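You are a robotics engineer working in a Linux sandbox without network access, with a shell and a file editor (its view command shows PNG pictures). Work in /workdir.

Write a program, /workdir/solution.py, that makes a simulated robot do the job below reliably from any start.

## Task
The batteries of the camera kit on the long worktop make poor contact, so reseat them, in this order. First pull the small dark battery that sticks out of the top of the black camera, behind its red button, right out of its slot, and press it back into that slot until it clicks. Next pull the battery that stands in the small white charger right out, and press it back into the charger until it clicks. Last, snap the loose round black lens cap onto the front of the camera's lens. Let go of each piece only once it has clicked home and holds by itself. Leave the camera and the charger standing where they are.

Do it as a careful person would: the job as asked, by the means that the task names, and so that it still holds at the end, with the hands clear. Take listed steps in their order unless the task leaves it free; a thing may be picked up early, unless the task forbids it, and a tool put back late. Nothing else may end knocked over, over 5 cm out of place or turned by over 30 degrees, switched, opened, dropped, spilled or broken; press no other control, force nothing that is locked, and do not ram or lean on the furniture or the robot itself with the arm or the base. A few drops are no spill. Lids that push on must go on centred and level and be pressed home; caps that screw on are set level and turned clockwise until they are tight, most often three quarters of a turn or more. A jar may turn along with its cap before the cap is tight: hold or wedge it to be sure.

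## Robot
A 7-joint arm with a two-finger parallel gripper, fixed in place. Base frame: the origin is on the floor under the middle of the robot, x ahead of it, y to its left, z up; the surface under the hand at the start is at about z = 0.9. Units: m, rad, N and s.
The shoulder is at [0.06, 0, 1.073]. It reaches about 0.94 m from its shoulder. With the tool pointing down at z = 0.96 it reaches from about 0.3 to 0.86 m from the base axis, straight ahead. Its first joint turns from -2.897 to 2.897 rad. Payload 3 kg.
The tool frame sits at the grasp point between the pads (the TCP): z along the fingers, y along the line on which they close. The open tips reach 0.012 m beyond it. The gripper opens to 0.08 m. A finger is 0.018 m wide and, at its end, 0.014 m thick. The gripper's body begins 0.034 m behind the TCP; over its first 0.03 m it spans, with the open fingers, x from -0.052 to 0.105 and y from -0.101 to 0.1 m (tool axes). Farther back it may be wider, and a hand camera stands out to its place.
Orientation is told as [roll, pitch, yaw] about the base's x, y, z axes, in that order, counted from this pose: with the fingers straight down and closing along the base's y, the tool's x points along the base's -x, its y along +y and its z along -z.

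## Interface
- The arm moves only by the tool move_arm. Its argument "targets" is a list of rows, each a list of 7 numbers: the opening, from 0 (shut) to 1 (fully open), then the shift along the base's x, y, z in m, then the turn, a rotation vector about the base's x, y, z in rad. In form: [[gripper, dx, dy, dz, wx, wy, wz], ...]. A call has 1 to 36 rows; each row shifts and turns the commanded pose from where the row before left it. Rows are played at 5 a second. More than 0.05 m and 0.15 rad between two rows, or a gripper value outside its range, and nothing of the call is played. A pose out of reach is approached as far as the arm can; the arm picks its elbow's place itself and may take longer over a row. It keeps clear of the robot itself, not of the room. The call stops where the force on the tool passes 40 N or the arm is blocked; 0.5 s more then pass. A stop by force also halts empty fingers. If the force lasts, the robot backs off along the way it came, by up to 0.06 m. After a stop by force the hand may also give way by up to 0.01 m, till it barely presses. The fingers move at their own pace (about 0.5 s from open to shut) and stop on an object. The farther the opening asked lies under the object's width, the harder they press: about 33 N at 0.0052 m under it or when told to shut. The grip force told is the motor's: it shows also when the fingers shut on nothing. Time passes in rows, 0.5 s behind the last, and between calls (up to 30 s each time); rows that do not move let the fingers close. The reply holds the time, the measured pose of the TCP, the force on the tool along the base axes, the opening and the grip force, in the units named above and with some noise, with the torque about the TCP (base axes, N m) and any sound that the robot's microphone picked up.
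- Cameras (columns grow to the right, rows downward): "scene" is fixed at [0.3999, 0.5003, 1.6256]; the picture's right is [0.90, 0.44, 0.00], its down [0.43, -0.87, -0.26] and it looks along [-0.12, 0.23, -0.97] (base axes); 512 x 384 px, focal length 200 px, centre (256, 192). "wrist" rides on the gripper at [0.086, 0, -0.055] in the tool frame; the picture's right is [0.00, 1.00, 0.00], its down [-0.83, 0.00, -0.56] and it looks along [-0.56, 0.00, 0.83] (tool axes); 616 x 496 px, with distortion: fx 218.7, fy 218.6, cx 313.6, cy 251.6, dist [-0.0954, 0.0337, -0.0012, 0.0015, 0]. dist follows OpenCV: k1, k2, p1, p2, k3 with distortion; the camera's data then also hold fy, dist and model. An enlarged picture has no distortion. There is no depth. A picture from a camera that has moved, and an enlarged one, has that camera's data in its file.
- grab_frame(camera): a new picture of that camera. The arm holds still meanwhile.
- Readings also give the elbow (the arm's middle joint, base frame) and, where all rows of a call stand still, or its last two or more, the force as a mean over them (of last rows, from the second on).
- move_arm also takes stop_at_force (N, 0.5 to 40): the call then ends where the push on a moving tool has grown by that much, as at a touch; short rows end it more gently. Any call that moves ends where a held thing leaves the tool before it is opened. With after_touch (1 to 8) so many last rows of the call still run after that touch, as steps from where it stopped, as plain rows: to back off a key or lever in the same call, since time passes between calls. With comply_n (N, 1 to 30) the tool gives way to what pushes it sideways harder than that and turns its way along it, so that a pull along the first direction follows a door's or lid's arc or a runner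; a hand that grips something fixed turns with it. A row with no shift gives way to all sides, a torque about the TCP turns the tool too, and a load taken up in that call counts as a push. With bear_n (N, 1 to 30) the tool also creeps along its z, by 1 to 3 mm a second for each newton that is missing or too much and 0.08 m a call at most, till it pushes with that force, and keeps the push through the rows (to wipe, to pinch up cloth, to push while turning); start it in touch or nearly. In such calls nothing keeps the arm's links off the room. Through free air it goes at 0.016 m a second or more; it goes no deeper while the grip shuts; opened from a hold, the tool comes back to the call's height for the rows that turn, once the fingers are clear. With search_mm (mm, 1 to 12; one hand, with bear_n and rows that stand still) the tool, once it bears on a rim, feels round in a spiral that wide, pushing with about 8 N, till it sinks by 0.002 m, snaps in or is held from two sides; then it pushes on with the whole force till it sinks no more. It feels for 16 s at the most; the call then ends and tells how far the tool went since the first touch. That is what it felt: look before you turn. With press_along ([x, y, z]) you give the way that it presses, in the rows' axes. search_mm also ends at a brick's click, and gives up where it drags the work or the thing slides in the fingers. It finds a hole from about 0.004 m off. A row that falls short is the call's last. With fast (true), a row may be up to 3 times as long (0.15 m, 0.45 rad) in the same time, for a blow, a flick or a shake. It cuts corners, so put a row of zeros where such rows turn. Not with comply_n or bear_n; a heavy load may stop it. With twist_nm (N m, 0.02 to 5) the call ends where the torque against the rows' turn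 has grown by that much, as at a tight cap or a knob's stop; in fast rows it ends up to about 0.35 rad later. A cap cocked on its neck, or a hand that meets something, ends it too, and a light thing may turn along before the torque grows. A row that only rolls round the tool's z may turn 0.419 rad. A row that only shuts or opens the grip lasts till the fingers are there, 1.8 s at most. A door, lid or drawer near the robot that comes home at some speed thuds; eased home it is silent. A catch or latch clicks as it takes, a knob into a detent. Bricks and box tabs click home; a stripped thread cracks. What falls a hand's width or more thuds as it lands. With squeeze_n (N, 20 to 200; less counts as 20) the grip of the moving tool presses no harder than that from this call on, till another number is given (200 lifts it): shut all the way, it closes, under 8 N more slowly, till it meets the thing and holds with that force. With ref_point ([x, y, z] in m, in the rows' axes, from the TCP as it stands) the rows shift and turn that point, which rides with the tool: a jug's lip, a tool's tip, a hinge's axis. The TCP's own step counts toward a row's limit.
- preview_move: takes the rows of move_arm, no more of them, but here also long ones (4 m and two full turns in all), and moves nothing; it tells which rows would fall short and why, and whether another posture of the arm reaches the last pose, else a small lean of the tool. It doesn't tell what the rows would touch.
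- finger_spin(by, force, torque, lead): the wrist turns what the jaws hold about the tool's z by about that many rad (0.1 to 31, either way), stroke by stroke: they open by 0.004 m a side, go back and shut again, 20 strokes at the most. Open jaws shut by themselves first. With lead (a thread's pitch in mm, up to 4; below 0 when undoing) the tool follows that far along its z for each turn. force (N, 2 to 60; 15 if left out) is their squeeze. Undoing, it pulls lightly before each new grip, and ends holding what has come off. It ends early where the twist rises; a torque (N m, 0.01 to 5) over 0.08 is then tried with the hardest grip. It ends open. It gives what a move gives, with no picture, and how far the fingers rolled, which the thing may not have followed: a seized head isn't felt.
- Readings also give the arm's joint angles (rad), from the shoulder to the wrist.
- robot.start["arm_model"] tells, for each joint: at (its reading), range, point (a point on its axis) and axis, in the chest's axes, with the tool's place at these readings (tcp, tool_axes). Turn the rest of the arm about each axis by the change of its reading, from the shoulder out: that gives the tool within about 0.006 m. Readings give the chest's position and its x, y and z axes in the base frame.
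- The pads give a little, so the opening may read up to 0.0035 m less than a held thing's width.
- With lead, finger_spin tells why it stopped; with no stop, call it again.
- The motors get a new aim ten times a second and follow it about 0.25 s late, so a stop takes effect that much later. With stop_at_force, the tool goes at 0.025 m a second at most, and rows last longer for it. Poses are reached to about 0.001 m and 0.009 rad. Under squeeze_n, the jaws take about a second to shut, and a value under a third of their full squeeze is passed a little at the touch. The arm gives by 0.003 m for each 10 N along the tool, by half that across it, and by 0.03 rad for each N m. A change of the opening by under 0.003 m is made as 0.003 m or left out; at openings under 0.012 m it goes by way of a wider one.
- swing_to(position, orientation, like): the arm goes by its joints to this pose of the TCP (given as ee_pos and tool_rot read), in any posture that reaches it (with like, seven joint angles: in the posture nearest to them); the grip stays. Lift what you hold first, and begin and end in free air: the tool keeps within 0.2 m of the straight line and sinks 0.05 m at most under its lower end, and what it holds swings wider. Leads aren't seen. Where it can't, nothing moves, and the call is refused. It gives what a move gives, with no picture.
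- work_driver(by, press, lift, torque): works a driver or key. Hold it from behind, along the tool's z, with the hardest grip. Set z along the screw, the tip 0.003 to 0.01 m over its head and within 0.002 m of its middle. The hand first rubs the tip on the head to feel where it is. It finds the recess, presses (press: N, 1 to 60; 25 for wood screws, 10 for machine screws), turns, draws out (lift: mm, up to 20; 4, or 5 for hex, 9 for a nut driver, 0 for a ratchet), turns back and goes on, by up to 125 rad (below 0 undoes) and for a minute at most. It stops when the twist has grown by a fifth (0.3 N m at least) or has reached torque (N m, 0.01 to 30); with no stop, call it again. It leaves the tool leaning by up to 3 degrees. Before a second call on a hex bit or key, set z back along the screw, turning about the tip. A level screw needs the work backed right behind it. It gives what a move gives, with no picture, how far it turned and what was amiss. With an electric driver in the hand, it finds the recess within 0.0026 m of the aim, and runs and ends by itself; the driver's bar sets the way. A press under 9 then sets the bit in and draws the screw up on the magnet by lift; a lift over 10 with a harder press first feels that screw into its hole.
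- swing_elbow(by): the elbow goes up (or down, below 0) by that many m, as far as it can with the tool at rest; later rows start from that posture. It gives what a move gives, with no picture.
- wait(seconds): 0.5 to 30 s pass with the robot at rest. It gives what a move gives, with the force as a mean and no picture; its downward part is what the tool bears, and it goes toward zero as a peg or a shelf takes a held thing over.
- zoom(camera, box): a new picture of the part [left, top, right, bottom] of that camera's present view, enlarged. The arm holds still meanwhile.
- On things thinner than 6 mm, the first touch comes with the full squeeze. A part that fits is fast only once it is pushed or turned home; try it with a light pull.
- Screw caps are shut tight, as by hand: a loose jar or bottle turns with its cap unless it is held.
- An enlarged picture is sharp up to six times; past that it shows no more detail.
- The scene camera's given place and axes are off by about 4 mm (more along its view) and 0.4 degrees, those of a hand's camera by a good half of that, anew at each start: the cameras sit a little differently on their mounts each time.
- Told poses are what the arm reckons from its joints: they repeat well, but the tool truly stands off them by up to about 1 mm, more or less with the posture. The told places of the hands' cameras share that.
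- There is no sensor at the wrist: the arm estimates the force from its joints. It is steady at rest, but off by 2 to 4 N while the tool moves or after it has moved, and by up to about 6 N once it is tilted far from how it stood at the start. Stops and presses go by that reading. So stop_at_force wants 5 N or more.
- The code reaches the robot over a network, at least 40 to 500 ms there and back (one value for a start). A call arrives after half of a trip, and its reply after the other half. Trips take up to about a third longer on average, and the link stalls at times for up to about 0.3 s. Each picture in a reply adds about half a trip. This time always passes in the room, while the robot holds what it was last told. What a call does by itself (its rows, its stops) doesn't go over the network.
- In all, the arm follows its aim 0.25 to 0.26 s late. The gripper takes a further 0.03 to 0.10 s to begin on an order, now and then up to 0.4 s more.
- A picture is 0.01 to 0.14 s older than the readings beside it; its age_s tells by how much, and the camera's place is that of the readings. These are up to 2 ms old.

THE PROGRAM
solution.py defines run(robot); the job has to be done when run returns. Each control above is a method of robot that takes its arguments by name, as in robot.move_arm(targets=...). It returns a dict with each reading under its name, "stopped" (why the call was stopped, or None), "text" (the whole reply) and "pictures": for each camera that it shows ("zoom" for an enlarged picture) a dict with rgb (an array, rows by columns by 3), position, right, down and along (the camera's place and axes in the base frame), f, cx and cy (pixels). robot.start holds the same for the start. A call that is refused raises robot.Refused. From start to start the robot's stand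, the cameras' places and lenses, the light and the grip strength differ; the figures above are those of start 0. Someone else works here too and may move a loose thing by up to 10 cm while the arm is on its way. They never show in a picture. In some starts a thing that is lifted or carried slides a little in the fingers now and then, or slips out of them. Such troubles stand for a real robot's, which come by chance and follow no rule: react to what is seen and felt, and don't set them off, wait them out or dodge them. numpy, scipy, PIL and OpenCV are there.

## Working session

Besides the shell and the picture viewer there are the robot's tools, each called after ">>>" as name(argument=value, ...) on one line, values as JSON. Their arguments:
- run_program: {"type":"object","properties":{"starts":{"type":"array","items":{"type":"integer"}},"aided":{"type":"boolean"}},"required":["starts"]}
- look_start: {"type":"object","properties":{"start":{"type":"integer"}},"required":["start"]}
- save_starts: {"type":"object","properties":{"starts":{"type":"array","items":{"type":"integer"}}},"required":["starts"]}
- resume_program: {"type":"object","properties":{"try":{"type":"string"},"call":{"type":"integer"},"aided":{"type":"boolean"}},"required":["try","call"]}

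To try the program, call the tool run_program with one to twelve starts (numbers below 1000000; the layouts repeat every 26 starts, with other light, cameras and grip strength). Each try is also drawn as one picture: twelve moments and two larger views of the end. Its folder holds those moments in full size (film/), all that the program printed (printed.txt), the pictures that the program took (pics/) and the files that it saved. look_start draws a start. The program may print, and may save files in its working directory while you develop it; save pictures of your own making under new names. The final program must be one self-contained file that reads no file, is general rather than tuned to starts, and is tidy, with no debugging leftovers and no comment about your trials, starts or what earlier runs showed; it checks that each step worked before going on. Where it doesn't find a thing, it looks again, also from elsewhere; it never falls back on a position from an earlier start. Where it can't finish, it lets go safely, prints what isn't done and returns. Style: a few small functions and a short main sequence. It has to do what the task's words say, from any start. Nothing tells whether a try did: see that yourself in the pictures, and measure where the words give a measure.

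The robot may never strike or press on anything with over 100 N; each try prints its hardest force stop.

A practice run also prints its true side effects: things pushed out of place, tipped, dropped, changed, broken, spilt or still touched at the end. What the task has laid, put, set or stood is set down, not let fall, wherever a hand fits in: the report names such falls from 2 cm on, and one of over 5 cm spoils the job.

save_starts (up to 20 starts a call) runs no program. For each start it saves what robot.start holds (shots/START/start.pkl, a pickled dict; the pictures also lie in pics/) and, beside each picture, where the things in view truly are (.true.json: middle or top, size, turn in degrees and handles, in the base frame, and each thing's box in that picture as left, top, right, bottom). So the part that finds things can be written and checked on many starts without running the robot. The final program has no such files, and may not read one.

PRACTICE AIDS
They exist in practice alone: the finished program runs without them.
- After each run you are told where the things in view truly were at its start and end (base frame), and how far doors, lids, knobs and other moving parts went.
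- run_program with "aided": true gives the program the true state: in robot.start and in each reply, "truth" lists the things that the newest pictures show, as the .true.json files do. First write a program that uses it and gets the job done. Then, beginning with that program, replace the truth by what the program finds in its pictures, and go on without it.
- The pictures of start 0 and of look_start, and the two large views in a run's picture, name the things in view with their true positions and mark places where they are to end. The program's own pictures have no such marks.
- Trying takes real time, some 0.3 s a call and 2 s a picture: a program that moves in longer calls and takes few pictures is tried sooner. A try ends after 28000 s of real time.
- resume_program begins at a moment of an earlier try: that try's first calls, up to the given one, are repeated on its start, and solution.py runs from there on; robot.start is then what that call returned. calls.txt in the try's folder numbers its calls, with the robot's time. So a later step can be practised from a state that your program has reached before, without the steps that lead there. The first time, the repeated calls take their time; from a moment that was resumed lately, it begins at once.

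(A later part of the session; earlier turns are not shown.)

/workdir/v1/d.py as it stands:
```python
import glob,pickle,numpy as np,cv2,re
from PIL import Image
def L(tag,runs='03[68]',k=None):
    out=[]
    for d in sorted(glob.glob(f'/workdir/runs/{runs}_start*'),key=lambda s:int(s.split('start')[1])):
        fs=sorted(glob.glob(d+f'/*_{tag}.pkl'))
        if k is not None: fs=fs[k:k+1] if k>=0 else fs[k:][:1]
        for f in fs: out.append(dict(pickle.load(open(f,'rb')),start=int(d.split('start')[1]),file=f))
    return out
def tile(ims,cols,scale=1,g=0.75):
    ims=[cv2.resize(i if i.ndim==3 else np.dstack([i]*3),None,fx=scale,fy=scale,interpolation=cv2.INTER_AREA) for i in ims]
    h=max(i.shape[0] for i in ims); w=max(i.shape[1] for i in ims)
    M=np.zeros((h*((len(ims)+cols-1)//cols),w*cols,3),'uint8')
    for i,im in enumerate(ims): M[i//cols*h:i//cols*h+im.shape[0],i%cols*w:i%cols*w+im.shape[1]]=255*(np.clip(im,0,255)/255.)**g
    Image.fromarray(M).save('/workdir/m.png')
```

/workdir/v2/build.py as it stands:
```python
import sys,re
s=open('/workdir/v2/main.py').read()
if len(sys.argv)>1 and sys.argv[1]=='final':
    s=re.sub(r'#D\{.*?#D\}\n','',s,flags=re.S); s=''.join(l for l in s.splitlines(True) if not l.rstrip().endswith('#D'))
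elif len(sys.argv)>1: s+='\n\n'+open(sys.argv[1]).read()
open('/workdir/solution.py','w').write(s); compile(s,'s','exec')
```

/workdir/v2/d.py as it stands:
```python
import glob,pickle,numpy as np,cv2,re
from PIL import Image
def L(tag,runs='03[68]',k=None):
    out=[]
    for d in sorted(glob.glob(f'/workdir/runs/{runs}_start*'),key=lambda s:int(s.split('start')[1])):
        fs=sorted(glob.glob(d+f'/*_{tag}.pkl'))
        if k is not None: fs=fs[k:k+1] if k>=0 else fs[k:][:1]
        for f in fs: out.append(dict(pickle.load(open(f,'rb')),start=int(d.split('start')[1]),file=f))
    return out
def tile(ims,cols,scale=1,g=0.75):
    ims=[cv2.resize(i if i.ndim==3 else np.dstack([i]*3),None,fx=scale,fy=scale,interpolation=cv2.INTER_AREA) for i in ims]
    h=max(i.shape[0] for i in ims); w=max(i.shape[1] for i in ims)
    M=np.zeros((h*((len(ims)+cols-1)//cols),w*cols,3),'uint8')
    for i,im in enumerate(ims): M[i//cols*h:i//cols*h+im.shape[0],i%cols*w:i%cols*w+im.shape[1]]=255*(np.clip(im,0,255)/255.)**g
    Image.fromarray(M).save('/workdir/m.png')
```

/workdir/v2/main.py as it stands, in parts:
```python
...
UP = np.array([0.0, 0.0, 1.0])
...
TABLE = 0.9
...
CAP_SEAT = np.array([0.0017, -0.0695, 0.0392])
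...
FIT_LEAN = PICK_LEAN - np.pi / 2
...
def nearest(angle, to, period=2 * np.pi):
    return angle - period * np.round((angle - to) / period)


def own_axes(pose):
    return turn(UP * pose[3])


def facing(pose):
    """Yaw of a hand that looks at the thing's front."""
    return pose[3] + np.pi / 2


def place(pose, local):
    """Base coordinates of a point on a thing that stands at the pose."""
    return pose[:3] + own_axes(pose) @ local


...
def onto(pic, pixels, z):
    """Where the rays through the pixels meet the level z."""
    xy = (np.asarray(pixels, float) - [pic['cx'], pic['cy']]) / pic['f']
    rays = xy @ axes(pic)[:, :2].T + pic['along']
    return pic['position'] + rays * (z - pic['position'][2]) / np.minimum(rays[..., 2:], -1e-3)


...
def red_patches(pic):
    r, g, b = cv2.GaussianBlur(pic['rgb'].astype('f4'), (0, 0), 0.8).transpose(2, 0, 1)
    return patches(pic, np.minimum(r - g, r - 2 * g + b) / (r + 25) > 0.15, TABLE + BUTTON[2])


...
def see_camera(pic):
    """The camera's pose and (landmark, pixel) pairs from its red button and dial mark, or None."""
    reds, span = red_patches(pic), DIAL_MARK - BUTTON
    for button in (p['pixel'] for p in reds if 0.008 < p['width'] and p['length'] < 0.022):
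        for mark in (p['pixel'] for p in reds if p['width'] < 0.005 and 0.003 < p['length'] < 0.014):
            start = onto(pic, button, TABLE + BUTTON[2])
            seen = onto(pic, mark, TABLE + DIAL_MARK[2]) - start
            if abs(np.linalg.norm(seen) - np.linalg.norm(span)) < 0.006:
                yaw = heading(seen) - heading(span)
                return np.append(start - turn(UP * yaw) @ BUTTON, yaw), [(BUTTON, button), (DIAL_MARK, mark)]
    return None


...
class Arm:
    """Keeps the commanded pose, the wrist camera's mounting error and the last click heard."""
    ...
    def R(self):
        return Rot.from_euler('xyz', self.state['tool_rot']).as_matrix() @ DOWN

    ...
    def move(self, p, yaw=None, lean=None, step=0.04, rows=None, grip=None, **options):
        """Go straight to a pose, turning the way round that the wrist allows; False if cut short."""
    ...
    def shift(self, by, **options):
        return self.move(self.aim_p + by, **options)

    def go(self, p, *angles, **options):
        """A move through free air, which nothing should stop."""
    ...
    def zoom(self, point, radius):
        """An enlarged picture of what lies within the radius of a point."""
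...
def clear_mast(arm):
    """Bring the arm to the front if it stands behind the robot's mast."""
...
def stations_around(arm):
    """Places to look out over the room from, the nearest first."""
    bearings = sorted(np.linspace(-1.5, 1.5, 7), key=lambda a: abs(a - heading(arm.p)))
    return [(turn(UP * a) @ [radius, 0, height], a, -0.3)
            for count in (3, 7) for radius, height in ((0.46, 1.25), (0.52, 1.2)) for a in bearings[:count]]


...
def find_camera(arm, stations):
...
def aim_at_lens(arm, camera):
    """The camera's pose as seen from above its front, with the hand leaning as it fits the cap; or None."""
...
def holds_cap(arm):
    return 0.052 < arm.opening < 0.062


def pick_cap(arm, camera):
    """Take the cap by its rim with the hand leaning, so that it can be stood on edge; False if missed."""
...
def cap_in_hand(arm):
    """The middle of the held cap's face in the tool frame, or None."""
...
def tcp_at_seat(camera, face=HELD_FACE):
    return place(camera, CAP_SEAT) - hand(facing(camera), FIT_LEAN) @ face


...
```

View /workdir/m.png

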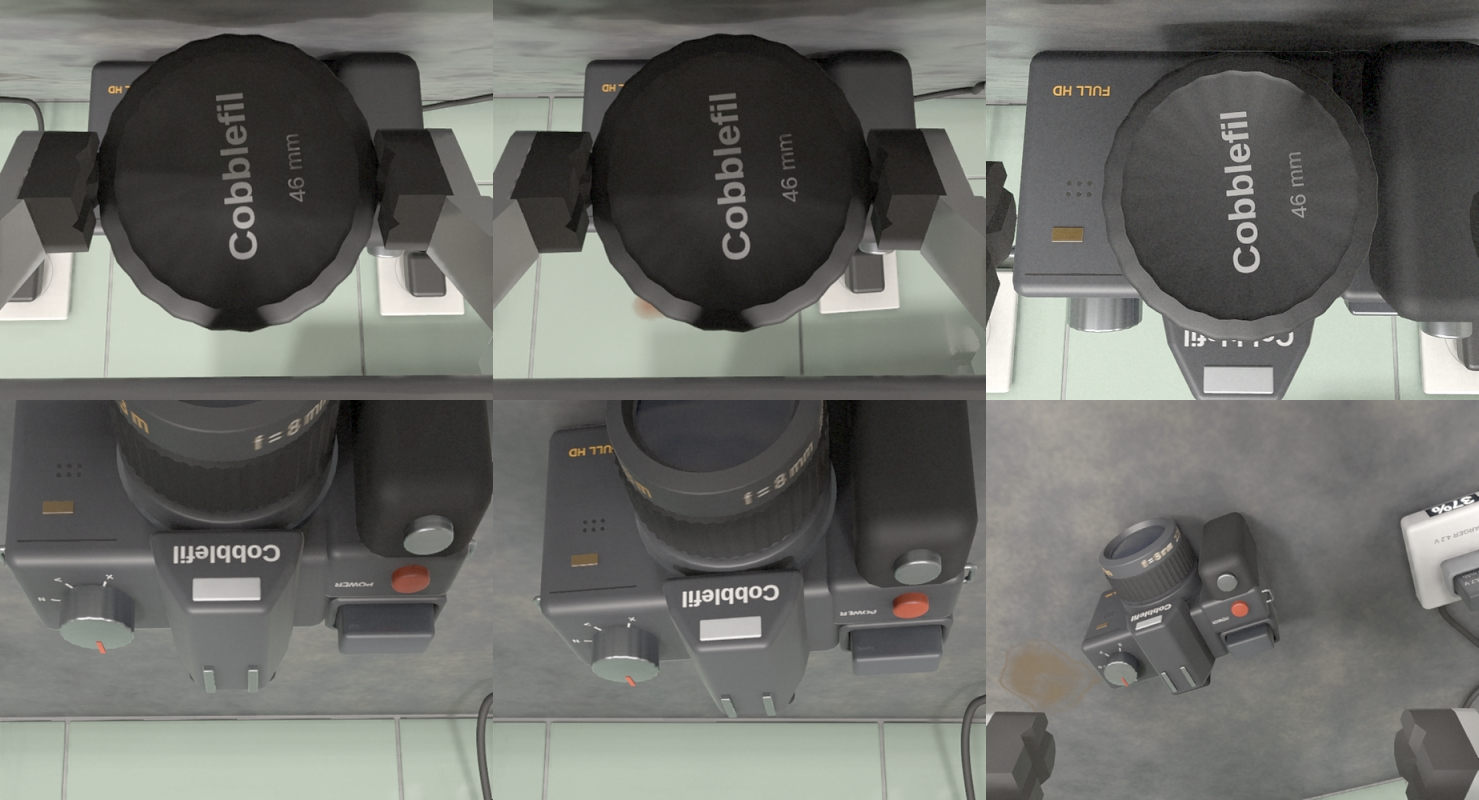

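```bash
cd /workdir/v2 && cat > /tmp/a.py <<'E'
import sys,json; sys.path.insert(0,'/workdir/v2')
from d import *
import main as M
for tag in ('examine','survey_camera'):
  for p in [p for p in L(tag,'063') if p['start']==46][:7]:
    reds=M.red_patches(p); 
    print(p['file'][-25:],M.see_camera(p) is not None,[(round(q['width']*1e3,1),round(q['length']*1e3,1)) for q in reds][:5], [round(1e3*(np.linalg.norm(M.onto(p,a['pixel'],0.9753)-M.onto(p,b['pixel'],0.9862))-np.linalg.norm(M.DIAL_MARK-M.BUTTON)),1) for a in reds if a['width']>0.008 for b in reds if b['width']<0.005][:3])
for f in sorted(glob.glob('/workdir/runs/0[45]*/taps.txt'))[2:]:
    rs=[json.loads(l) for l in open(f)]
    print(f.split('/')[3])
    for ok in (True,False):
        print(ok,' '.join(f"{r['cam'][1]-r['end'][1]:.1f}/{r['cam'][2]:.0f}" for r in rs if r['ok']==ok))
E
python /tmp/a.py; grep "lens " ../runs/063_start46/log.txt | head -3
```

```text
3_start46/002_examine.pkl True [(2.6, 8.5), (12.2, 14.2)] [np.float64(-3.8)]
3_start46/005_examine.pkl True [(2.4, 8.7), (12.0, 14.3)] [np.float64(-3.5)]
3_start46/008_examine.pkl True [(2.5, 8.3), (11.7, 13.7)] [np.float64(-3.5)]
3_start46/011_examine.pkl True [(2.4, 8.9), (11.8, 13.8)] [np.float64(-3.4)]
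3_start46/015_examine.pkl True [(2.3, 8.4), (12.1, 14.2)] [np.float64(-3.4)]
3_start46/018_examine.pkl True [(2.3, 8.4), (11.8, 13.8)] [np.float64(-3.6)]
3_start46/021_examine.pkl True [(2.4, 8.7), (11.9, 14.2)] [np.float64(-3.4)]
t46/003_survey_camera.pkl False [(2.4, 8.9), (11.1, 12.0)] [np.float64(-6.2)]
t46/006_survey_camera.pkl False [(2.5, 9.0), (11.2, 11.9)] [np.float64(-6.1)]
t46/009_survey_camera.pkl False [(2.4, 8.9), (11.4, 11.5)] [np.float64(-6.1)]
t46/012_survey_camera.pkl False [(2.6, 8.9), (11.1, 11.8)] [np.float64(-6.3)]
t46/016_survey_camera.pkl False [(2.6, 8.7), (11.4, 11.5)] [np.float64(-6.2)]
t46/019_survey_camera.pkl False [(2.6, 8.9), (11.1, 11.9)] [np.float64(-6.2)]
t46/022_survey_camera.pkl False [(2.6, 8.9), (11.3, 11.7)] [np.float64(-6.1)]
048_start21
True 0.4/1 0.4/-1 0.2/-1 0.3/-0 1.4/-1 0.5/-1 2.2/-1 0.8/-1
False 5.5/5 2.4/3 3.3/1 2.7/5 5.3/2 2.7/2 3.4/3 3.2/2 4.6/4 6.9/4 6.3/6 14.6/4 5.7/5
049_start21
True 1.4/-0 1.2/-1 1.3/-0 1.1/-0 0.7/-1 1.4/0 0.6/-0 0.9/0 1.1/-0 0.6/0 0.5/0 0.5/-1 0.5/-0 0.9/-1 0.3/-1 0.5/-0 0.9/-1 1.0/-1 0.9/-3 0.7/-2 1.1/0 0.3/-0 0.6/-2
False 3.1/6 2.6/1 6.3/3 4.3/5 1.8/1 3.5/2 0.4/-1 4.2/2 0.8/-1
050_start16
True 0.6/1 1.5/1 1.4/1 2.2/1 1.4/1 0.5/0 1.5/-0 1.4/0 1.6/1 1.6/1 0.6/0 1.2/0 2.0/-0 1.9/-1 1.4/-0 0.9/1 2.1/1 1.1/-0 2.0/1 1.5/1
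False 5.4/3 2.2/4 2.7/7 8.0/4 16.4/3 3.8/3 14.0/11 3.1/2 5.3/7 3.3/3 1.9/1
051_start23
True 1.3/-0 2.4/1 1.8/0 1.7/0 1.5/-0 2.0/-0 2.0/-1 3.4/-1 2.0/-1 1.0/0 2.5/-1
False 4.7/6 4.9/4 3.7/3 3.5/6 4.0/3 5.8/7 8.2/5 3.3/3 3.3/2 2.4/2
168s #43 lens 3 -0.5 
174s #45 examine lens cap [502.2, 500.1, 906.3] True
194s #47 lens 3 0.1 
```

```bash
cd /workdir/v2 && df -h /workdir | tail -1; du -sh ../runs; sed -i 's/np.linalg.norm(span)) < 0.006:/np.linalg.norm(span)) < 0.012:/' main.py
cat > t6.py <<'E'
def run(robot):
    import json
    arm=Arm(robot); clear_mast(arm)
    camera=find_camera(arm, stations_around(arm))
    rng=np.random.default_rng(int(abs(robot.start['ee_pos'][0])*1e4))
    arm.go(place(camera, [0, -0.12, 0.2]))
    camera=home=aim_at_lens(arm,camera); K=own_axes(camera)
    def frontal():
        for off in ([0,-0.055,0.075],[0,-0.055,0]):
            arm.go(tcp_at_seat(camera)+K@off,facing(camera),FIT_LEAN,step=0.025); arm.zoom(place(camera,CAP_SEAT),0.07)
        arm.go(tcp_at_seat(camera)+K@[0,-0.06,0.16])
    frontal()
    if not pick_cap(arm,camera): return
    for trial in range(N):
        seen=aim_at_lens(arm,camera); n0=arm.n
        if seen is None or not holds_cap(arm) or abs(nearest(seen[3]-home[3],0))>0.5 or np.linalg.norm((seen-home)[:2])>0.1: return
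        camera=seen; K=own_axes(camera); ahead=K[:,1]; arm.latched=False
        du,dz,back,over=PAR(rng)
        def raised():
            arm.go(tcp_at_seat(camera)+K@[0,-0.055,0.075],step=0.025); arm.zoom(place(camera,CAP_SEAT),0.07)
        raised()
        for off in ([du,-back-0.025,dz],[du,-back,dz]): arm.go(tcp_at_seat(camera)+K@off,facing(camera),FIT_LEAN,step=0.025)
        face=cap_in_hand(arm)
        if face is None: return
        target=tcp_at_seat(camera,face)+K@[du,0,dz]
        stroke=target-(0.75*arm.p+0.25*arm.aim_p)
        rec=dict(n=n0,camera=camera.tolist(),face=face.tolist(),du=du,dz=dz,back=back,over=over,p0=arm.p.tolist(),aim0=arm.aim_p.tolist(),R0=arm.R.tolist(),stroke=stroke.tolist(),target=target.tolist(),f0=arm.state['force'],t0=arm.state['clock'],tilt=arm.truth.get('lens cap',{}).get('tilt'))
        arm.shift(stroke*(1+over/np.linalg.norm(stroke)),yaw=facing(camera),lean=FIT_LEAN,rows=1,fast=True)
        rec.update(ok=arm.latched,p1=arm.p.tolist(),R1=arm.R.tolist(),f1=arm.state['force'],q=arm.state['joint angles'],t1=arm.state['clock'])
        def after(): arm.zoom(place(camera,0.04*UP),0.1)
        after(); rec['cam1']=arm.truth['camera']; rec['cap1']=arm.truth.get('lens cap')
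        if arm.latched:
            arm.shift(0.001*UP); arm.move(tcp_at_seat(home,face)+0.001*UP,yaw=facing(home),rows=10); rec['drag']=arm.latched
            ahead=own_axes(home)[:,1]
            for k in range(6):
                if arm.latched: arm.shift([-0.01*UP-0.06*ahead,-0.014*UP-0.06*ahead,-0.012*UP-0.08*ahead][k%3],yaw=facing(home),rows=1,fast=True)
                if arm.latched: arm.move(tcp_at_seat(home,face),yaw=facing(home),rows=12)
            keep=arm.keep; arm.keep=lambda p:None; arm.zoom(place(camera,0.04*UP),0.1); arm.keep=keep
        else: arm.go(arm.aim_p-0.03*ahead,step=0.015)
        print(json.dumps(rec),file=open('taps2.txt','a'))
        if arm.latched: return
        t=arm.truth['camera']; camera=np.r_[t['centre'][:2],TABLE,np.radians(t['yaw'])]
N=24
PAR=lambda r:(r.uniform(-.0015,.0015),r.uniform(-.0018,.0012),0.055,0.012)
E
python build.py t6.py
```

```text
/dev/vda        252G  4.4G   77G   6% /
2.7G	../runs
```

>>> run_program(starts=[46,56,52,53,54,48], aided=true)

```text
start 46: the program ran to its end; ended at 224 s after 226 calls; force stops 0; side effects: camera was pushed out of place; camera/cap is still touched; picture: runs/064_start46/film.png
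truly, at the start (base frame, m): camera middle [0.31, 0.676, 0.948], turned 0.0 degrees; battery charger middle [0.1, 0.726, 0.921], turned 0.0 degrees; lens focus ring middle [0.312, 0.632, 0.937], turned to 0.0 degrees (shut 0.0, open 90.0); shutter button middle [0.258, 0.649, 0.973], slid to -0.0 (shut 0.0, open 0.002); camera power button middle [0.258, 0.672, 0.973], slid to -0.0 (shut 0.0, open 0.002); mode dial middle [0.354, 0.687, 0.978], turned to 0.0 degrees (shut 0.0, open 200.0); camera battery middle [0.261, 0.699, 0.962], turned 0.0 degrees; lens cap middle [0.5, 0.5, 0.905], turned 0.0 degrees
truly, at the end (base frame, m): camera middle [0.291, 0.787, 0.948], turned 16.0 degrees; battery charger middle [0.1, 0.726, 0.921], turned 0.0 degrees; lens focus ring middle [0.305, 0.746, 0.937], turned to 6.6 degrees (shut 0.0, open 90.0); lens cap middle [0.318, 0.704, 1.095], turned 29.0 degrees; shutter button middle [0.249, 0.747, 0.973], slid to -0.0 (shut 0.0, open 0.002); camera power button middle [0.242, 0.769, 0.973], slid to -0.0 (shut 0.0, open 0.002); mode dial middle [0.331, 0.81, 0.978], turned to 0.0 degrees (shut 0.0, open 200.0); camera battery middle [0.238, 0.797, 0.962], turned 16.0 degrees; spare battery middle [0.1, 0.732, 0.947], turned 0.0 degrees; battery charger cord middle [0.119, 0.9, 0.935]; teaspoon middle [0.58, 0.61, 0.907], turned 10.0 degrees; battery charger plug middle [0.13, 1.001, 1.07], turned 0.0 degrees; kettle base plug middle [0.52, 1.001, 1.07], turned 0.0 degrees; jar of chickpeas middle [0.214, 0.949, 1.342], turned 17.0 degrees; top drawer middle [0.368, 0.528, 0.769], slid to 0.0 (shut 0.0, open 0.475); kettle base cord middle [0.582, 0.948, 0.93]
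truly, parts that move: lens focus ring turns from 0 (shut) to 90 (open) degrees: 0 at the start, 0 to 6.6 on the way, 6.6 at the end; shutter button slides from 0 (shut) to 2 (open) mm: -0 at the start, -0 to -0 on the way, -0 at the end; camera power button slides from 0 (shut) to 2 (open) mm: -0 at the start, -0 to -0 on the way, -0 at the end; mode dial turns from 0 (shut) to 200 (open) degrees: 0 at the start, 0 to 0 on the way, 0 at the end; top drawer slides from 0 (shut) to 475 (open) mm: 0 at the start, 0 to 0 on the way, 0 at the end; second drawer slides from 0 (shut) to 475 (open) mm: 0 at the start, 0 to 0 on the way, 0 at the end; kettle lid turns from 0 (shut) to 82 (open) degrees: -0 at the start, -0 to -0 on the way, -0 at the end; third drawer slides from 0 (shut) to 475 (open) mm: 0 at the start, 0 to 0 on the way, 0 at the end

start 56: the program ran to its end; ended at 141 s after 145 calls; force stops 0; side effects: camera was pushed out of place; camera/cap is still touched; picture: runs/064_start56/film.png
truly, at the start (base frame, m): camera middle [0.36, 0.626, 0.948], turned 0.0 degrees; battery charger middle [0.15, 0.676, 0.921], turned 0.0 degrees; lens focus ring middle [0.362, 0.582, 0.937], turned to 0.0 degrees (shut 0.0, open 90.0); tea towel middle [-0.152, 0.69, 0.903], its own corners [[-0.266, 0.523, 0.901], [-0.261, 0.525, 0.903], [-0.262, 0.532, 0.904], [-0.262, 0.536, 0.906]], 27% lying open
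truly, at the end (base frame, m): camera middle [0.321, 0.726, 0.948], turned 27.0 degrees; battery charger middle [0.15, 0.676, 0.921], turned 0.0 degrees; lens focus ring middle [0.343, 0.688, 0.937], turned to 1.7 degrees (shut 0.0, open 90.0); lens cap middle [0.361, 0.646, 1.096], turned 34.0 degrees; shutter button middle [0.287, 0.679, 0.973], slid to -0.0 (shut 0.0, open 0.002); camera power button middle [0.276, 0.699, 0.973], slid to -0.0 (shut 0.0, open 0.002); mode dial middle [0.355, 0.756, 0.978], turned to 0.0 degrees (shut 0.0, open 200.0); camera battery middle [0.266, 0.725, 0.962], turned 27.0 degrees; spare battery middle [0.15, 0.682, 0.947], turned 0.0 degrees; battery charger cord middle [0.169, 0.85, 0.935]; teaspoon middle [0.63, 0.56, 0.907], turned 10.0 degrees; battery charger plug middle [0.18, 0.951, 1.07], turned 0.0 degrees; kettle base plug middle [0.57, 0.951, 1.07], turned 0.0 degrees; kettle base cord middle [0.632, 0.898, 0.93]
truly, parts that move: lens focus ring turns from 0 (shut) to 90 (open) degrees: 0 at the start, 0 to 1.9 on the way, 1.7 at the end; shutter button slides from 0 (shut) to 2 (open) mm: -0 at the start, -0 to -0 on the way, -0 at the end; mode dial turns from 0 (shut) to 200 (open) degrees: 0 at the start, 0 to 0 on the way, 0 at the end; camera power button slides from 0 (shut) to 2 (open) mm: -0 at the start, -0 to -0 on the way, -0 at the end; kettle lid turns from 0 (shut) to 82 (open) degrees: -0 at the start, -0 to -0 on the way, -0 at the end

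start 52: the program ran to its end; ended at 130 s after 114 calls; force stops 0; side effects: none; picture: runs/064_start52/film.png
truly, at the start (base frame, m): camera middle [0.36, 0.626, 0.948], turned 0.0 degrees; battery charger middle [0.15, 0.676, 0.921], turned 0.0 degrees; lens focus ring middle [0.362, 0.582, 0.937], turned to 0.0 degrees (shut 0.0, open 90.0); shutter button middle [0.308, 0.599, 0.973], slid to -0.0 (shut 0.0, open 0.002); camera battery middle [0.311, 0.649, 0.962], turned 0.0 degrees; spare battery middle [0.15, 0.682, 0.947], turned 0.0 degrees; mode dial middle [0.404, 0.637, 0.978], turned to 0.0 degrees (shut 0.0, open 200.0); jar of corn flakes middle [0.152, 0.899, 1.342], turned 9.0 degrees
truly, at the end (base frame, m): camera middle [0.354, 0.648, 0.948], turned 5.0 degrees; battery charger middle [0.15, 0.676, 0.921], turned 0.0 degrees; lens focus ring middle [0.359, 0.605, 0.937], turned to 1.6 degrees (shut 0.0, open 90.0); shutter button middle [0.304, 0.617, 0.973], slid to -0.0 (shut 0.0, open 0.002); camera power button middle [0.302, 0.64, 0.973], slid to -0.0 (shut 0.0, open 0.002); mode dial middle [0.397, 0.663, 0.978], turned to 0.0 degrees (shut 0.0, open 200.0); lens cap middle [0.363, 0.574, 0.929], turned -59.0 degrees; camera battery middle [0.303, 0.667, 0.962], turned 5.0 degrees; spare battery middle [0.15, 0.682, 0.947], turned 0.0 degrees; top drawer middle [0.418, 0.478, 0.769], slid to 0.0 (shut 0.0, open 0.475); teaspoon middle [0.63, 0.56, 0.907], turned 10.0 degrees; battery charger cord middle [0.169, 0.85, 0.935]; jar of chickpeas middle [0.264, 0.899, 1.342], turned 17.0 degrees; battery charger plug middle [0.18, 0.951, 1.07], turned 0.0 degrees; kettle base plug middle [0.57, 0.951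, 1.07], turned 0.0 degrees
truly, parts that move: lens focus ring turns from 0 (shut) to 90 (open) degrees: 0 at the start, 0 to 1.9 on the way, 1.6 at the end; shutter button slides from 0 (shut) to 2 (open) mm: -0 at the start, -0 to -0 on the way, -0 at the end; mode dial turns from 0 (shut) to 200 (open) degrees: 0 at the start, 0 to 0 on the way, 0 at the end; top drawer slides from 0 (shut) to 475 (open) mm: 0 at the start, 0 to 0 on the way, 0 at the end; camera power button slides from 0 (shut) to 2 (open) mm: -0 at the start, -0 to -0 on the way, -0 at the end; second drawer slides from 0 (shut) to 475 (open) mm: 0 at the start, 0 to 0 on the way, 0 at the end; kettle lid turns from 0 (shut) to 82 (open) degrees: -0 at the start, -0 to -0 on the way, -0 at the end; kettle switch turns from 0 (shut) to 14 (open) degrees: 0 at the start, 0 to 0 on the way, 0 at the end

start 53: the program ran to its end; ended at 148 s after 168 calls; force stops 0; side effects: none; picture: runs/064_start53/film.png
truly, at the start (base frame, m): camera middle [0.676, -0.36, 0.948], turned -90.0 degrees; battery charger middle [0.726, -0.15, 0.921], turned -90.0 degrees; lens focus ring middle [0.632, -0.362, 0.937], turned to 0.0 degrees (shut 0.0, open 90.0); tea towel middle [0.74, 0.152, 0.903], its own corners [[0.573, 0.266, 0.901], [0.575, 0.261, 0.903], [0.582, 0.262, 0.904], [0.586, 0.262, 0.906]], 27% lying open; spare battery middle [0.732, -0.15, 0.947], turned -90.0 degrees
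truly, at the end (base frame, m): camera middle [0.683, -0.358, 0.948], turned -89.0 degrees; battery charger middle [0.726, -0.15, 0.921], turned -90.0 degrees; lens focus ring middle [0.639, -0.361, 0.937], turned to 5.0 degrees (shut 0.0, open 90.0); lens cap middle [0.565, -0.368, 0.904], turned -1.0 degrees; shutter button middle [0.655, -0.306, 0.973], slid to -0.0 (shut 0.0, open 0.002); mode dial middle [0.695, -0.402, 0.978], turned to 0.0 degrees (shut 0.0, open 200.0); camera battery middle [0.706, -0.308, 0.962], turned -89.0 degrees; top drawer middle [0.528, -0.418, 0.769], slid to 0.0 (shut 0.0, open 0.475); spare battery middle [0.732, -0.15, 0.947], turned -90.0 degrees; teaspoon middle [0.61, -0.63, 0.907], turned -80.0 degrees; second drawer middle [0.528, -0.418, 0.628], slid to 0.0 (shut 0.0, open 0.475); battery charger cord middle [0.9, -0.169, 0.935]
truly, parts that move: lens focus ring turns from 0 (shut) to 90 (open) degrees: 0 at the start, 0 to 5 on the way, 5 at the end; shutter button slides from 0 (shut) to 2 (open) mm: -0 at the start, -0 to -0 on the way, -0 at the end; mode dial turns from 0 (shut) to 200 (open) degrees: 0 at the start, 0 to 0 on the way, 0 at the end; top drawer slides from 0 (shut) to 475 (open) mm: 0 at the start, 0 to 0 on the way, 0 at the end; camera power button slides from 0 (shut) to 2 (open) mm: -0 at the start, -0 to -0 on the way, -0 at the end; second drawer slides from 0 (shut) to 475 (open) mm: 0 at the start, 0 to 0 on the way, 0 at the end; kettle lid turns from 0 (shut) to 82 (open) degrees: -0 at the start, -0 to -0 on the way, -0 at the end; kettle switch turns from 0 (shut) to 14 (open) degrees: 0 at the start, 0 to 0 on the way, 0 at the end

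start 54: the program ran to its end; ended at 83 s after 76 calls; force stops 0; side effects: none; picture: runs/064_start54/film.png
truly, at the start (base frame, m): camera middle [0.31, 0.726, 0.948], turned 0.0 degrees; battery charger middle [0.1, 0.776, 0.921], turned 0.0 degrees; lens focus ring middle [0.312, 0.682, 0.937], turned to 0.0 degrees (shut 0.0, open 90.0)
truly, at the end (base frame, m): camera middle [0.305, 0.737, 0.948], turned 6.0 degrees; battery charger middle [0.1, 0.776, 0.921], turned 0.0 degrees; lens focus ring middle [0.312, 0.693, 0.937], turned to 1.4 degrees (shut 0.0, open 90.0); shutter button middle [0.256, 0.704, 0.973], slid to -0.0 (shut 0.0, open 0.002); camera power button middle [0.254, 0.727, 0.973], slid to -0.0 (shut 0.0, open 0.002); mode dial middle [0.348, 0.752, 0.978], turned to 0.0 degrees (shut 0.0, open 200.0); camera battery middle [0.254, 0.755, 0.962], turned 6.0 degrees; lens cap middle [0.339, 0.648, 0.904], turned 142.0 degrees; spare battery middle [0.1, 0.782, 0.947], turned 0.0 degrees; teaspoon middle [0.58, 0.66, 0.907], turned 10.0 degrees; battery charger cord middle [0.119, 0.95, 0.935]; jar of chickpeas middle [0.214, 0.999, 1.342], turned 17.0 degrees; battery charger plug middle [0.13, 1.051, 1.07], turned 0.0 degrees
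truly, parts that move: lens focus ring turns from 0 (shut) to 90 (open) degrees: 0 at the start, 0 to 1.8 on the way, 1.4 at the end; mode dial turns from 0 (shut) to 200 (open) degrees: 0 at the start, 0 to 0 on the way, 0 at the end; top drawer slides from 0 (shut) to 475 (open) mm: 0 at the start, 0 to 0 on the way, 0 at the end; shutter button slides from 0 (shut) to 2 (open) mm: -0 at the start, -0 to -0 on the way, -0 at the end; camera power button slides from 0 (shut) to 2 (open) mm: -0 at the start, -0 to -0 on the way, -0 at the end; second drawer slides from 0 (shut) to 475 (open) mm: 0 at the start, 0 to 0 on the way, 0 at the end; kettle lid turns from 0 (shut) to 82 (open) degrees: -0 at the start, -0 to -0 on the way, -0 at the end; kettle switch turns from 0 (shut) to 14 (open) degrees: 0 at the start, 0 to 0 on the way, 0 at the end

start 48: the program ran to its end; ended at 111 s after 112 calls; force stops 0; side effects: camera was pushed out of place; camera/cap is still touched; picture: runs/064_start48/film.png
truly, at the start (base frame, m): camera middle [0.31, 0.676, 0.948], turned 0.0 degrees; battery charger middle [0.1, 0.726, 0.921], turned 0.0 degrees; lens focus ring middle [0.312, 0.632, 0.937], turned to 0.0 degrees (shut 0.0, open 90.0); shutter button middle [0.258, 0.649, 0.973], slid to -0.0 (shut 0.0, open 0.002); camera power button middle [0.258, 0.672, 0.973], slid to -0.0 (shut 0.0, open 0.002)
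truly, at the end (base frame, m): camera middle [0.272, 0.783, 0.948], turned 24.0 degrees; battery charger middle [0.1, 0.726, 0.921], turned 0.0 degrees; lens focus ring middle [0.292, 0.744, 0.937], turned to 2.0 degrees (shut 0.0, open 90.0); lens cap middle [0.31, 0.701, 1.095], turned 42.0 degrees; shutter button middle [0.236, 0.737, 0.973], slid to -0.0 (shut 0.0, open 0.002); camera power button middle [0.227, 0.758, 0.973], slid to -0.0 (shut 0.0, open 0.002); mode dial middle [0.308, 0.812, 0.978], turned to 0.0 degrees (shut 0.0, open 200.0); camera battery middle [0.218, 0.785, 0.962], turned 24.0 degrees; spare battery middle [0.1, 0.732, 0.947], turned 0.0 degrees; battery charger cord middle [0.119, 0.9, 0.935]; teaspoon middle [0.58, 0.61, 0.907], turned 10.0 degrees; jar of chickpeas middle [0.214, 0.949, 1.342], turned 17.0 degrees; kettle base plug middle [0.52, 1.001, 1.07], turned 0.0 degrees; top drawer middle [0.368, 0.528, 0.769], slid to 0.0 (shut 0.0, open 0.475); jar of corn flakes middle [0.102, 0.949, 1.342], turned 9.0 degrees; kettle base cord middle [0.582, 0.948, 0.93]
truly, parts that move: lens focus ring turns from 0 (shut) to 90 (open) degrees: 0 at the start, 0 to 2.2 on the way, 2 at the end; shutter button slides from 0 (shut) to 2 (open) mm: -0 at the start, -0 to -0 on the way, -0 at the end; camera power button slides from 0 (shut) to 2 (open) mm: -0 at the start, -0 to -0 on the way, -0 at the end; mode dial turns from 0 (shut) to 200 (open) degrees: 0 at the start, 0 to 0 on the way, 0 at the end; top drawer slides from 0 (shut) to 475 (open) mm: 0 at the start, 0 to 0 on the way, 0 at the end; second drawer slides from 0 (shut) to 475 (open) mm: 0 at the start, 0 to 0 on the way, 0 at the end; kettle lid turns from 0 (shut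) to 82 (open) degrees: -0 at the start, -0 to -0 on the way, -0 at the end; kettle switch turns from 0 (shut) to 14 (open) degrees: 0 at the start, 0 to 0 on the way, 0 at the end
```

```bash
cd /workdir/v2 && cat > taps2.py <<'E'
import sys,json,glob,numpy as np,main as M
def load(run):
    out={}
    for f in sorted(glob.glob(f'/workdir/runs/{run}_start*/taps2.txt')): out[f.split('/')[3]]=[json.loads(l) for l in open(f)]
    return out
if __name__=='__main__':
  for name,rs in load(sys.argv[1]).items():
    print(name,sum(r['ok'] for r in rs),'of',len(rs))
    o=[]
    for r in rs:
        K=M.own_axes(r['camera']); end=K.T@(np.array(r['p1'])-r['target'])*1e3
        cam=K.T@(np.array(r['cam1']['centre'])-r['camera'][:3])*1e3
        o.append(f"{'OK' if r['ok'] else '--'} d({r['du']*1e3:.1f},{r['dz']*1e3:.1f}) e({end[0]:.1f},{end[2]:.1f}) g{cam[1]-end[1]:.0f} t{r['tilt']}")
    print('  '+' | '.join(o))
E
python taps2.py 064; cat > /tmp/a.py <<'E'
import sys; sys.path.insert(0,'/workdir/v2')
from d import *
a=[p for p in L('frontal','064') if p['start']==46][:2]+[p for p in L('raised','064') if p['start']==46][:1]+[p for p in L('frontal','064') if p['start']==53][:2]+[p for p in L('raised','064') if p['start']==53][:1]
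tile([p['rgb'] for p in a],3,0.9,g=0.6)
E
python /tmp/a.py
```

```text
064_start46 7 of 18
  -- d(0.5,-0.3) e(1.3,-0.7) g10 t90 | OK d(0.9,0.4) e(-0.2,-0.0) g3 t90 | -- d(-0.9,-1.8) e(1.2,0.1) g4 t90 | OK d(0.4,-0.0) e(0.5,-0.9) g1 t91 | -- d(-0.3,-1.8) e(1.4,0.7) g4 t90 | -- d(0.8,-0.7) e(0.4,-1.1) g5 t91 | OK d(0.9,-0.8) e(-0.0,0.2) g2 t91 | -- d(1.4,-1.5) e(2.0,-1.3) g5 t90 | OK d(0.0,0.2) e(0.2,-0.7) g2 t91 | -- d(1.4,-1.7) e(0.9,0.6) g4 t90 | -- d(1.1,0.2) e(1.1,-1.8) g9 t91 | -- d(0.1,-1.6) e(1.5,-1.5) g5 t91 | OK d(-1.4,0.4) e(1.1,-1.0) g2 t91 | OK d(0.8,0.8) e(-0.2,-1.2) g3 t90 | -- d(1.3,-1.0) e(0.3,0.2) g4 t90 | -- d(-0.3,-0.4) e(1.1,-0.4) g17 t91 | OK d(1.5,0.2) e(0.8,-0.8) g2 t91 | -- d(1.5,-0.7) e(-0.6,-0.6) g7 t90
064_start48 0 of 8
  -- d(-0.3,-0.0) e(1.2,0.4) g4 t90 | -- d(0.7,1.2) e(-0.6,0.1) g4 t91 | -- d(1.0,-0.6) e(0.3,-0.5) g3 t91 | -- d(1.0,-0.4) e(0.0,0.2) g4 t91 | -- d(-0.3,-1.6) e(1.1,0.1) g3 t91 | -- d(-1.5,-1.0) e(0.1,0.2) g4 t91 | -- d(1.2,-0.0) e(0.0,0.1) g4 t91 | -- d(0.4,-1.7) e(0.2,0.5) g3 t91
064_start52 4 of 7
  OK d(0.6,0.3) e(0.1,0.3) g-0 t88 | OK d(0.3,0.9) e(0.4,-0.8) g2 t90 | OK d(-0.3,-1.1) e(1.4,0.5) g1 t87 | -- d(-0.1,-1.8) e(-0.1,0.9) g4 t91 | OK d(-0.3,-1.1) e(0.1,0.3) g1 t90 | -- d(1.5,-0.2) e(-0.1,0.1) g4 t98 | -- d(-0.2,-0.6) e(0.2,0.3) g4 t91
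064_start53 7 of 11
  OK d(-1.2,0.9) e(1.1,-0.9) g2 t90 | -- d(-1.0,-1.0) e(-0.5,-1.2) g3 t90 | -- d(1.4,-0.1) e(0.5,-0.8) g5 t90 | OK d(-0.2,0.4) e(-1.1,-0.3) g1 t90 | OK d(0.6,-1.2) e(-0.2,-0.1) g1 t88 | -- d(-0.5,-0.7) e(1.0,0.0) g11 t90 | -- d(0.8,-1.0) e(0.7,0.4) g4 t90 | OK d(0.9,-0.1) e(-0.9,-0.3) g2 t90 | OK d(-0.2,0.0) e(0.4,-0.7) g2 t90 | OK d(0.9,0.4) e(0.8,-0.6) g3 t91 | OK d(0.7,-1.7) e(-0.3,0.5) g2 t91
064_start54 1 of 4
  -- d(1.4,-1.0) e(0.8,0.7) g2 t91 | OK d(0.7,1.2) e(0.5,-0.5) g0 t89 | -- d(-0.4,-1.5) e(0.9,0.6) g3 t91 | -- d(0.9,0.2) e(0.8,0.2) g2 t89
064_start56 6 of 10
  OK d(0.3,0.5) e(0.2,-1.0) g0 t90 | OK d(-0.3,0.6) e(0.3,-1.6) g2 t90 | OK d(1.3,-0.1) e(0.2,-0.7) g1 t90 | -- d(1.5,-1.3) e(1.0,-0.5) g3 t90 | -- d(0.1,-0.1) e(-0.1,-0.4) g1 t90 | OK d(1.1,1.0) e(1.3,-1.4) g2 t91 | -- d(1.1,-1.6) e(0.3,-1.0) g3 t90 | OK d(0.8,-0.8) e(0.6,0.2) g1 t90 | -- d(-1.2,0.1) e(0.0,0.6) g8 t90 | OK d(-0.4,-0.3) e(-0.0,-0.7) g2 t91
```

View /workdir/m.png

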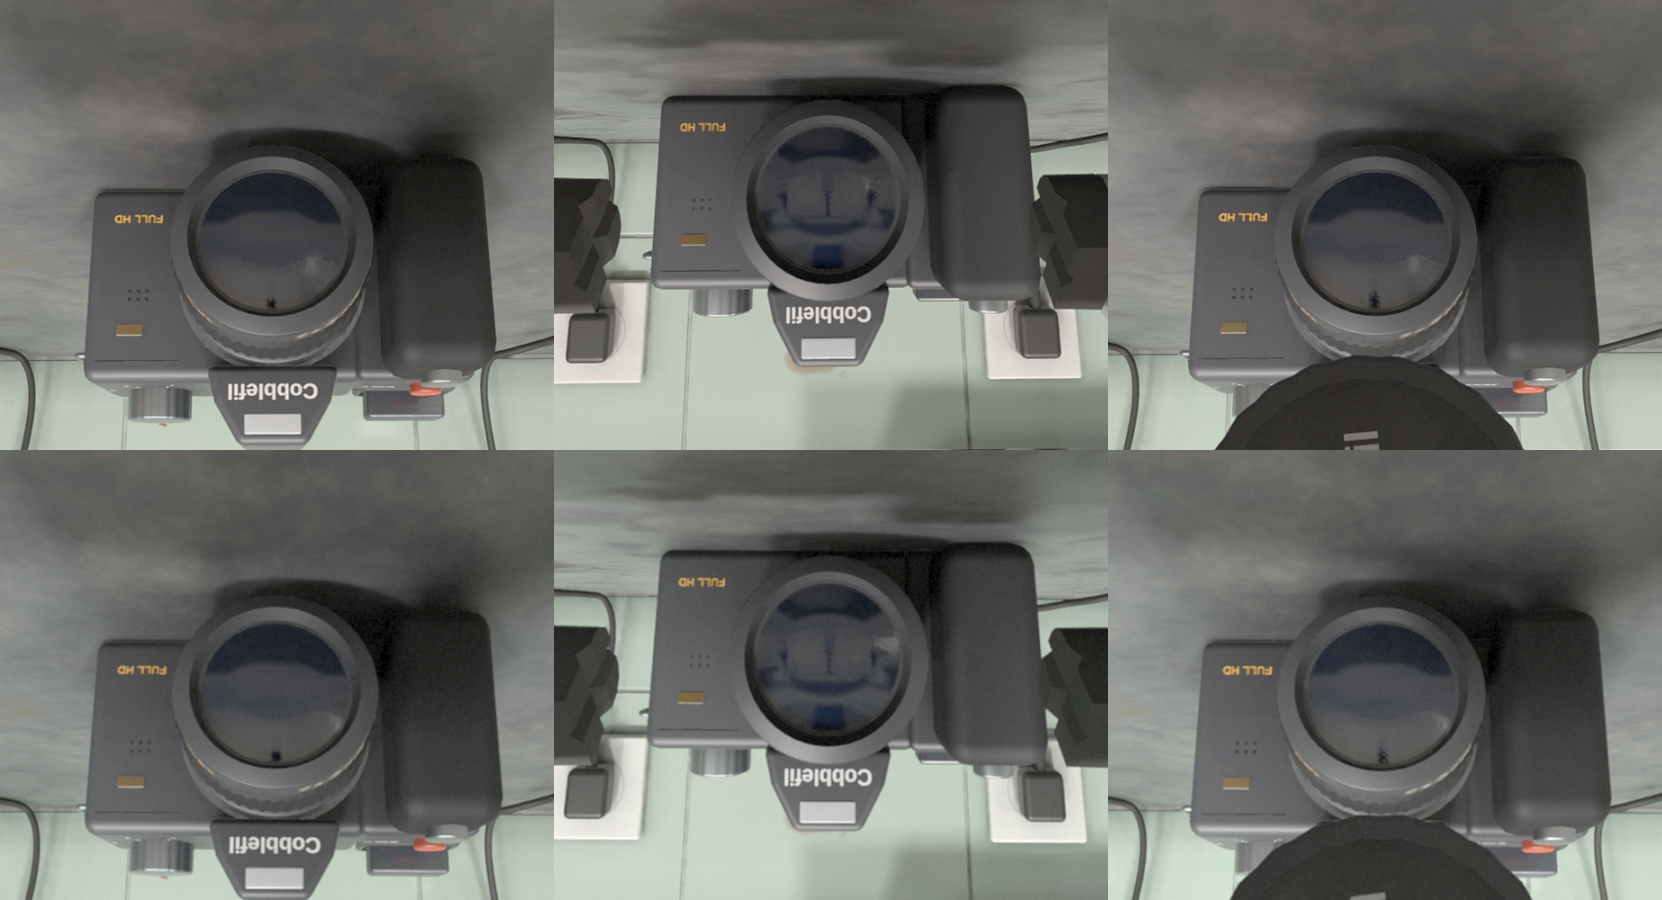

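```bash
cd /workdir/v2 && python - <<'E'
s=open('t6.py').read()
s=s.replace("    frontal()\n","")
s=s.replace("        if seen is None or not holds_cap(arm) or","        if seen is not None and not holds_cap(arm) and not pick_cap(arm,seen): return\n        if seen is None or")
s=s.replace("        raised()\n","")
s=s.replace(">0.1: return",">0.14: return")
s=s.replace("PAR=lambda r:(r.uniform(-.0015,.0015),r.uniform(-.0018,.0012),0.055,0.012)","PAR=lambda r:(r.uniform(-.0012,.0012),r.uniform(-.0009,.0015),0.055,[0.02,0.028][r.integers(2)])")
s=s.replace("N=24","N=16")
s=s.replace("def run(robot):","def run(robot):\n    with suppress(Failed): run2(robot)\ndef run2(robot):")
open('t7.py','w').write(s)
E
sed -i "s/ t{r\['tilt'\]}\"/ o{r['over']*1e3:.0f}\"/" taps2.py; python build.py t7.py
```

```text
(no output)
```

>>> run_program(starts=[46,56,48], aided=true)

```text
start 46: the program ran to its end; ended at 192 s after 181 calls; force stops 0; side effects: camera was pushed out of place; camera/cap is still touched; picture: runs/065_start46/film.png
truly, at the start (base frame, m): camera middle [0.31, 0.676, 0.948], turned 0.0 degrees; battery charger middle [0.1, 0.726, 0.921], turned 0.0 degrees; lens focus ring middle [0.312, 0.632, 0.937], turned to 0.0 degrees (shut 0.0, open 90.0); shutter button middle [0.258, 0.649, 0.973], slid to -0.0 (shut 0.0, open 0.002); camera power button middle [0.258, 0.672, 0.973], slid to -0.0 (shut 0.0, open 0.002); mode dial middle [0.354, 0.687, 0.978], turned to 0.0 degrees (shut 0.0, open 200.0); camera battery middle [0.261, 0.699, 0.962], turned 0.0 degrees; lens cap middle [0.5, 0.5, 0.905], turned 0.0 degrees
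truly, at the end (base frame, m): camera middle [0.314, 0.77, 0.948], turned -2.0 degrees; battery charger middle [0.1, 0.726, 0.921], turned 0.0 degrees; lens cap middle [0.317, 0.671, 0.935], turned 10.0 degrees; shutter button middle [0.261, 0.745, 0.973], slid to -0.0 (shut 0.0, open 0.002); mode dial middle [0.358, 0.78, 0.978], turned to 0.0 degrees (shut 0.0, open 200.0); camera battery middle [0.266, 0.795, 0.962], turned -2.0 degrees; top drawer middle [0.368, 0.528, 0.769], slid to 0.0 (shut 0.0, open 0.475); spare battery middle [0.1, 0.732, 0.947], turned 0.0 degrees; teaspoon middle [0.58, 0.61, 0.907], turned 10.0 degrees; battery charger cord middle [0.119, 0.9, 0.935]; second drawer middle [0.368, 0.528, 0.628], slid to 0.0 (shut 0.0, open 0.475); kettle base cord middle [0.582, 0.948, 0.93]; battery charger plug middle [0.13, 1.001, 1.07], turned 0.0 degrees; kettle base plug middle [0.52, 1.001, 1.07], turned 0.0 degrees; kettle middle [0.727, 0.8, 1.014], turned 180.0 degrees
truly, parts that move: lens focus ring turns from 0 (shut) to 90 (open) degrees: 0 at the start, 0 to 10.8 on the way, 10.8 at the end; shutter button slides from 0 (shut) to 2 (open) mm: -0 at the start, -0 to -0 on the way, -0 at the end; camera power button slides from 0 (shut) to 2 (open) mm: -0 at the start, -0 to -0 on the way, -0 at the end; mode dial turns from 0 (shut) to 200 (open) degrees: 0 at the start, 0 to 0 on the way, 0 at the end; top drawer slides from 0 (shut) to 475 (open) mm: 0 at the start, 0 to 0 on the way, 0 at the end; kettle lid turns from 0 (shut) to 82 (open) degrees: -0 at the start, -0 to -0 on the way, -0 at the end; second drawer slides from 0 (shut) to 475 (open) mm: 0 at the start, 0 to 0 on the way, 0 at the end; third drawer slides from 0 (shut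) to 475 (open) mm: 0 at the start, 0 to 0 on the way, 0 at the end

start 56: the program ran to its end; ended at 69 s after 62 calls; force stops 0; side effects: camera/cap is still touched; picture: runs/065_start56/film.png
truly, at the start (base frame, m): camera middle [0.36, 0.626, 0.948], turned 0.0 degrees; battery charger middle [0.15, 0.676, 0.921], turned 0.0 degrees; lens focus ring middle [0.362, 0.582, 0.937], turned to 0.0 degrees (shut 0.0, open 90.0); tea towel middle [-0.152, 0.69, 0.903], its own corners [[-0.266, 0.523, 0.901], [-0.261, 0.525, 0.903], [-0.262, 0.532, 0.904], [-0.262, 0.536, 0.906]], 27% lying open
truly, at the end (base frame, m): camera middle [0.355, 0.657, 0.948], turned 4.0 degrees; battery charger middle [0.15, 0.676, 0.921], turned 0.0 degrees; lens focus ring middle [0.36, 0.614, 0.937], turned to 3.6 degrees (shut 0.0, open 90.0); lens cap middle [0.362, 0.592, 0.938], turned 6.0 degrees; shutter button middle [0.305, 0.627, 0.973], slid to -0.0 (shut 0.0, open 0.002); mode dial middle [0.398, 0.672, 0.978], turned to 0.0 degrees (shut 0.0, open 200.0); camera battery middle [0.304, 0.677, 0.962], turned 4.0 degrees; spare battery middle [0.15, 0.682, 0.947], turned 0.0 degrees; teaspoon middle [0.63, 0.56, 0.907], turned 10.0 degrees; battery charger cord middle [0.169, 0.85, 0.935]; kettle base cord middle [0.632, 0.898, 0.93]; battery charger plug middle [0.18, 0.951, 1.07], turned 0.0 degrees
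truly, parts that move: lens focus ring turns from 0 (shut) to 90 (open) degrees: 0 at the start, 0 to 3.6 on the way, 3.6 at the end; shutter button slides from 0 (shut) to 2 (open) mm: -0 at the start, -0 to -0 on the way, -0 at the end; mode dial turns from 0 (shut) to 200 (open) degrees: 0 at the start, 0 to 0 on the way, 0 at the end; camera power button slides from 0 (shut) to 2 (open) mm: -0 at the start, -0 to -0 on the way, -0 at the end; kettle lid turns from 0 (shut) to 82 (open) degrees: -0 at the start, -0 to -0 on the way, -0 at the end; kettle switch turns from 0 (shut) to 14 (open) degrees: 0 at the start, 0 to 0 on the way, 0 at the end

start 48: the program ran to its end; ended at 185 s after 181 calls; force stops 0; side effects: camera/cap is still touched; picture: runs/065_start48/film.png
truly, at the start (base frame, m): camera middle [0.31, 0.676, 0.948], turned 0.0 degrees; battery charger middle [0.1, 0.726, 0.921], turned 0.0 degrees; lens focus ring middle [0.312, 0.632, 0.937], turned to 0.0 degrees (shut 0.0, open 90.0); shutter button middle [0.258, 0.649, 0.973], slid to -0.0 (shut 0.0, open 0.002); camera power button middle [0.258, 0.672, 0.973], slid to -0.0 (shut 0.0, open 0.002)
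truly, at the end (base frame, m): camera middle [0.309, 0.695, 0.948], turned -2.0 degrees; battery charger middle [0.1, 0.726, 0.921], turned 0.0 degrees; lens cap middle [0.309, 0.629, 0.937], turned -1.0 degrees; shutter button middle [0.256, 0.67, 0.973], slid to -0.0 (shut 0.0, open 0.002); mode dial middle [0.354, 0.705, 0.978], turned to 0.0 degrees (shut 0.0, open 200.0); camera battery middle [0.261, 0.72, 0.962], turned -2.0 degrees; top drawer middle [0.368, 0.528, 0.769], slid to 0.0 (shut 0.0, open 0.475); spare battery middle [0.1, 0.732, 0.947], turned 0.0 degrees; teaspoon middle [0.58, 0.61, 0.907], turned 10.0 degrees; second drawer middle [0.368, 0.528, 0.628], slid to 0.0 (shut 0.0, open 0.475); battery charger cord middle [0.119, 0.9, 0.935]; kettle base cord middle [0.582, 0.948, 0.93]; battery charger plug middle [0.13, 1.001, 1.07], turned 0.0 degrees; kettle base plug middle [0.52, 1.001, 1.07], turned 0.0 degrees
truly, parts that move: lens focus ring turns from 0 (shut) to 90 (open) degrees: 0 at the start, 0 to 17.8 on the way, 17.7 at the end; shutter button slides from 0 (shut) to 2 (open) mm: -0 at the start, -0 to -0 on the way, -0 at the end; camera power button slides from 0 (shut) to 2 (open) mm: -0 at the start, -0 to -0 on the way, -0 at the end; mode dial turns from 0 (shut) to 200 (open) degrees: 0 at the start, 0 to 0 on the way, 0 at the end; top drawer slides from 0 (shut) to 475 (open) mm: 0 at the start, 0 to 0 on the way, 0 at the end; kettle lid turns from 0 (shut) to 82 (open) degrees: -0 at the start, -0 to -0 on the way, -0 at the end; second drawer slides from 0 (shut) to 475 (open) mm: 0 at the start, 0 to 0 on the way, 0 at the end; kettle switch turns from 0 (shut) to 14 (open) degrees: 0 at the start, 0 to 0 on the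 way, 0 at the end
```

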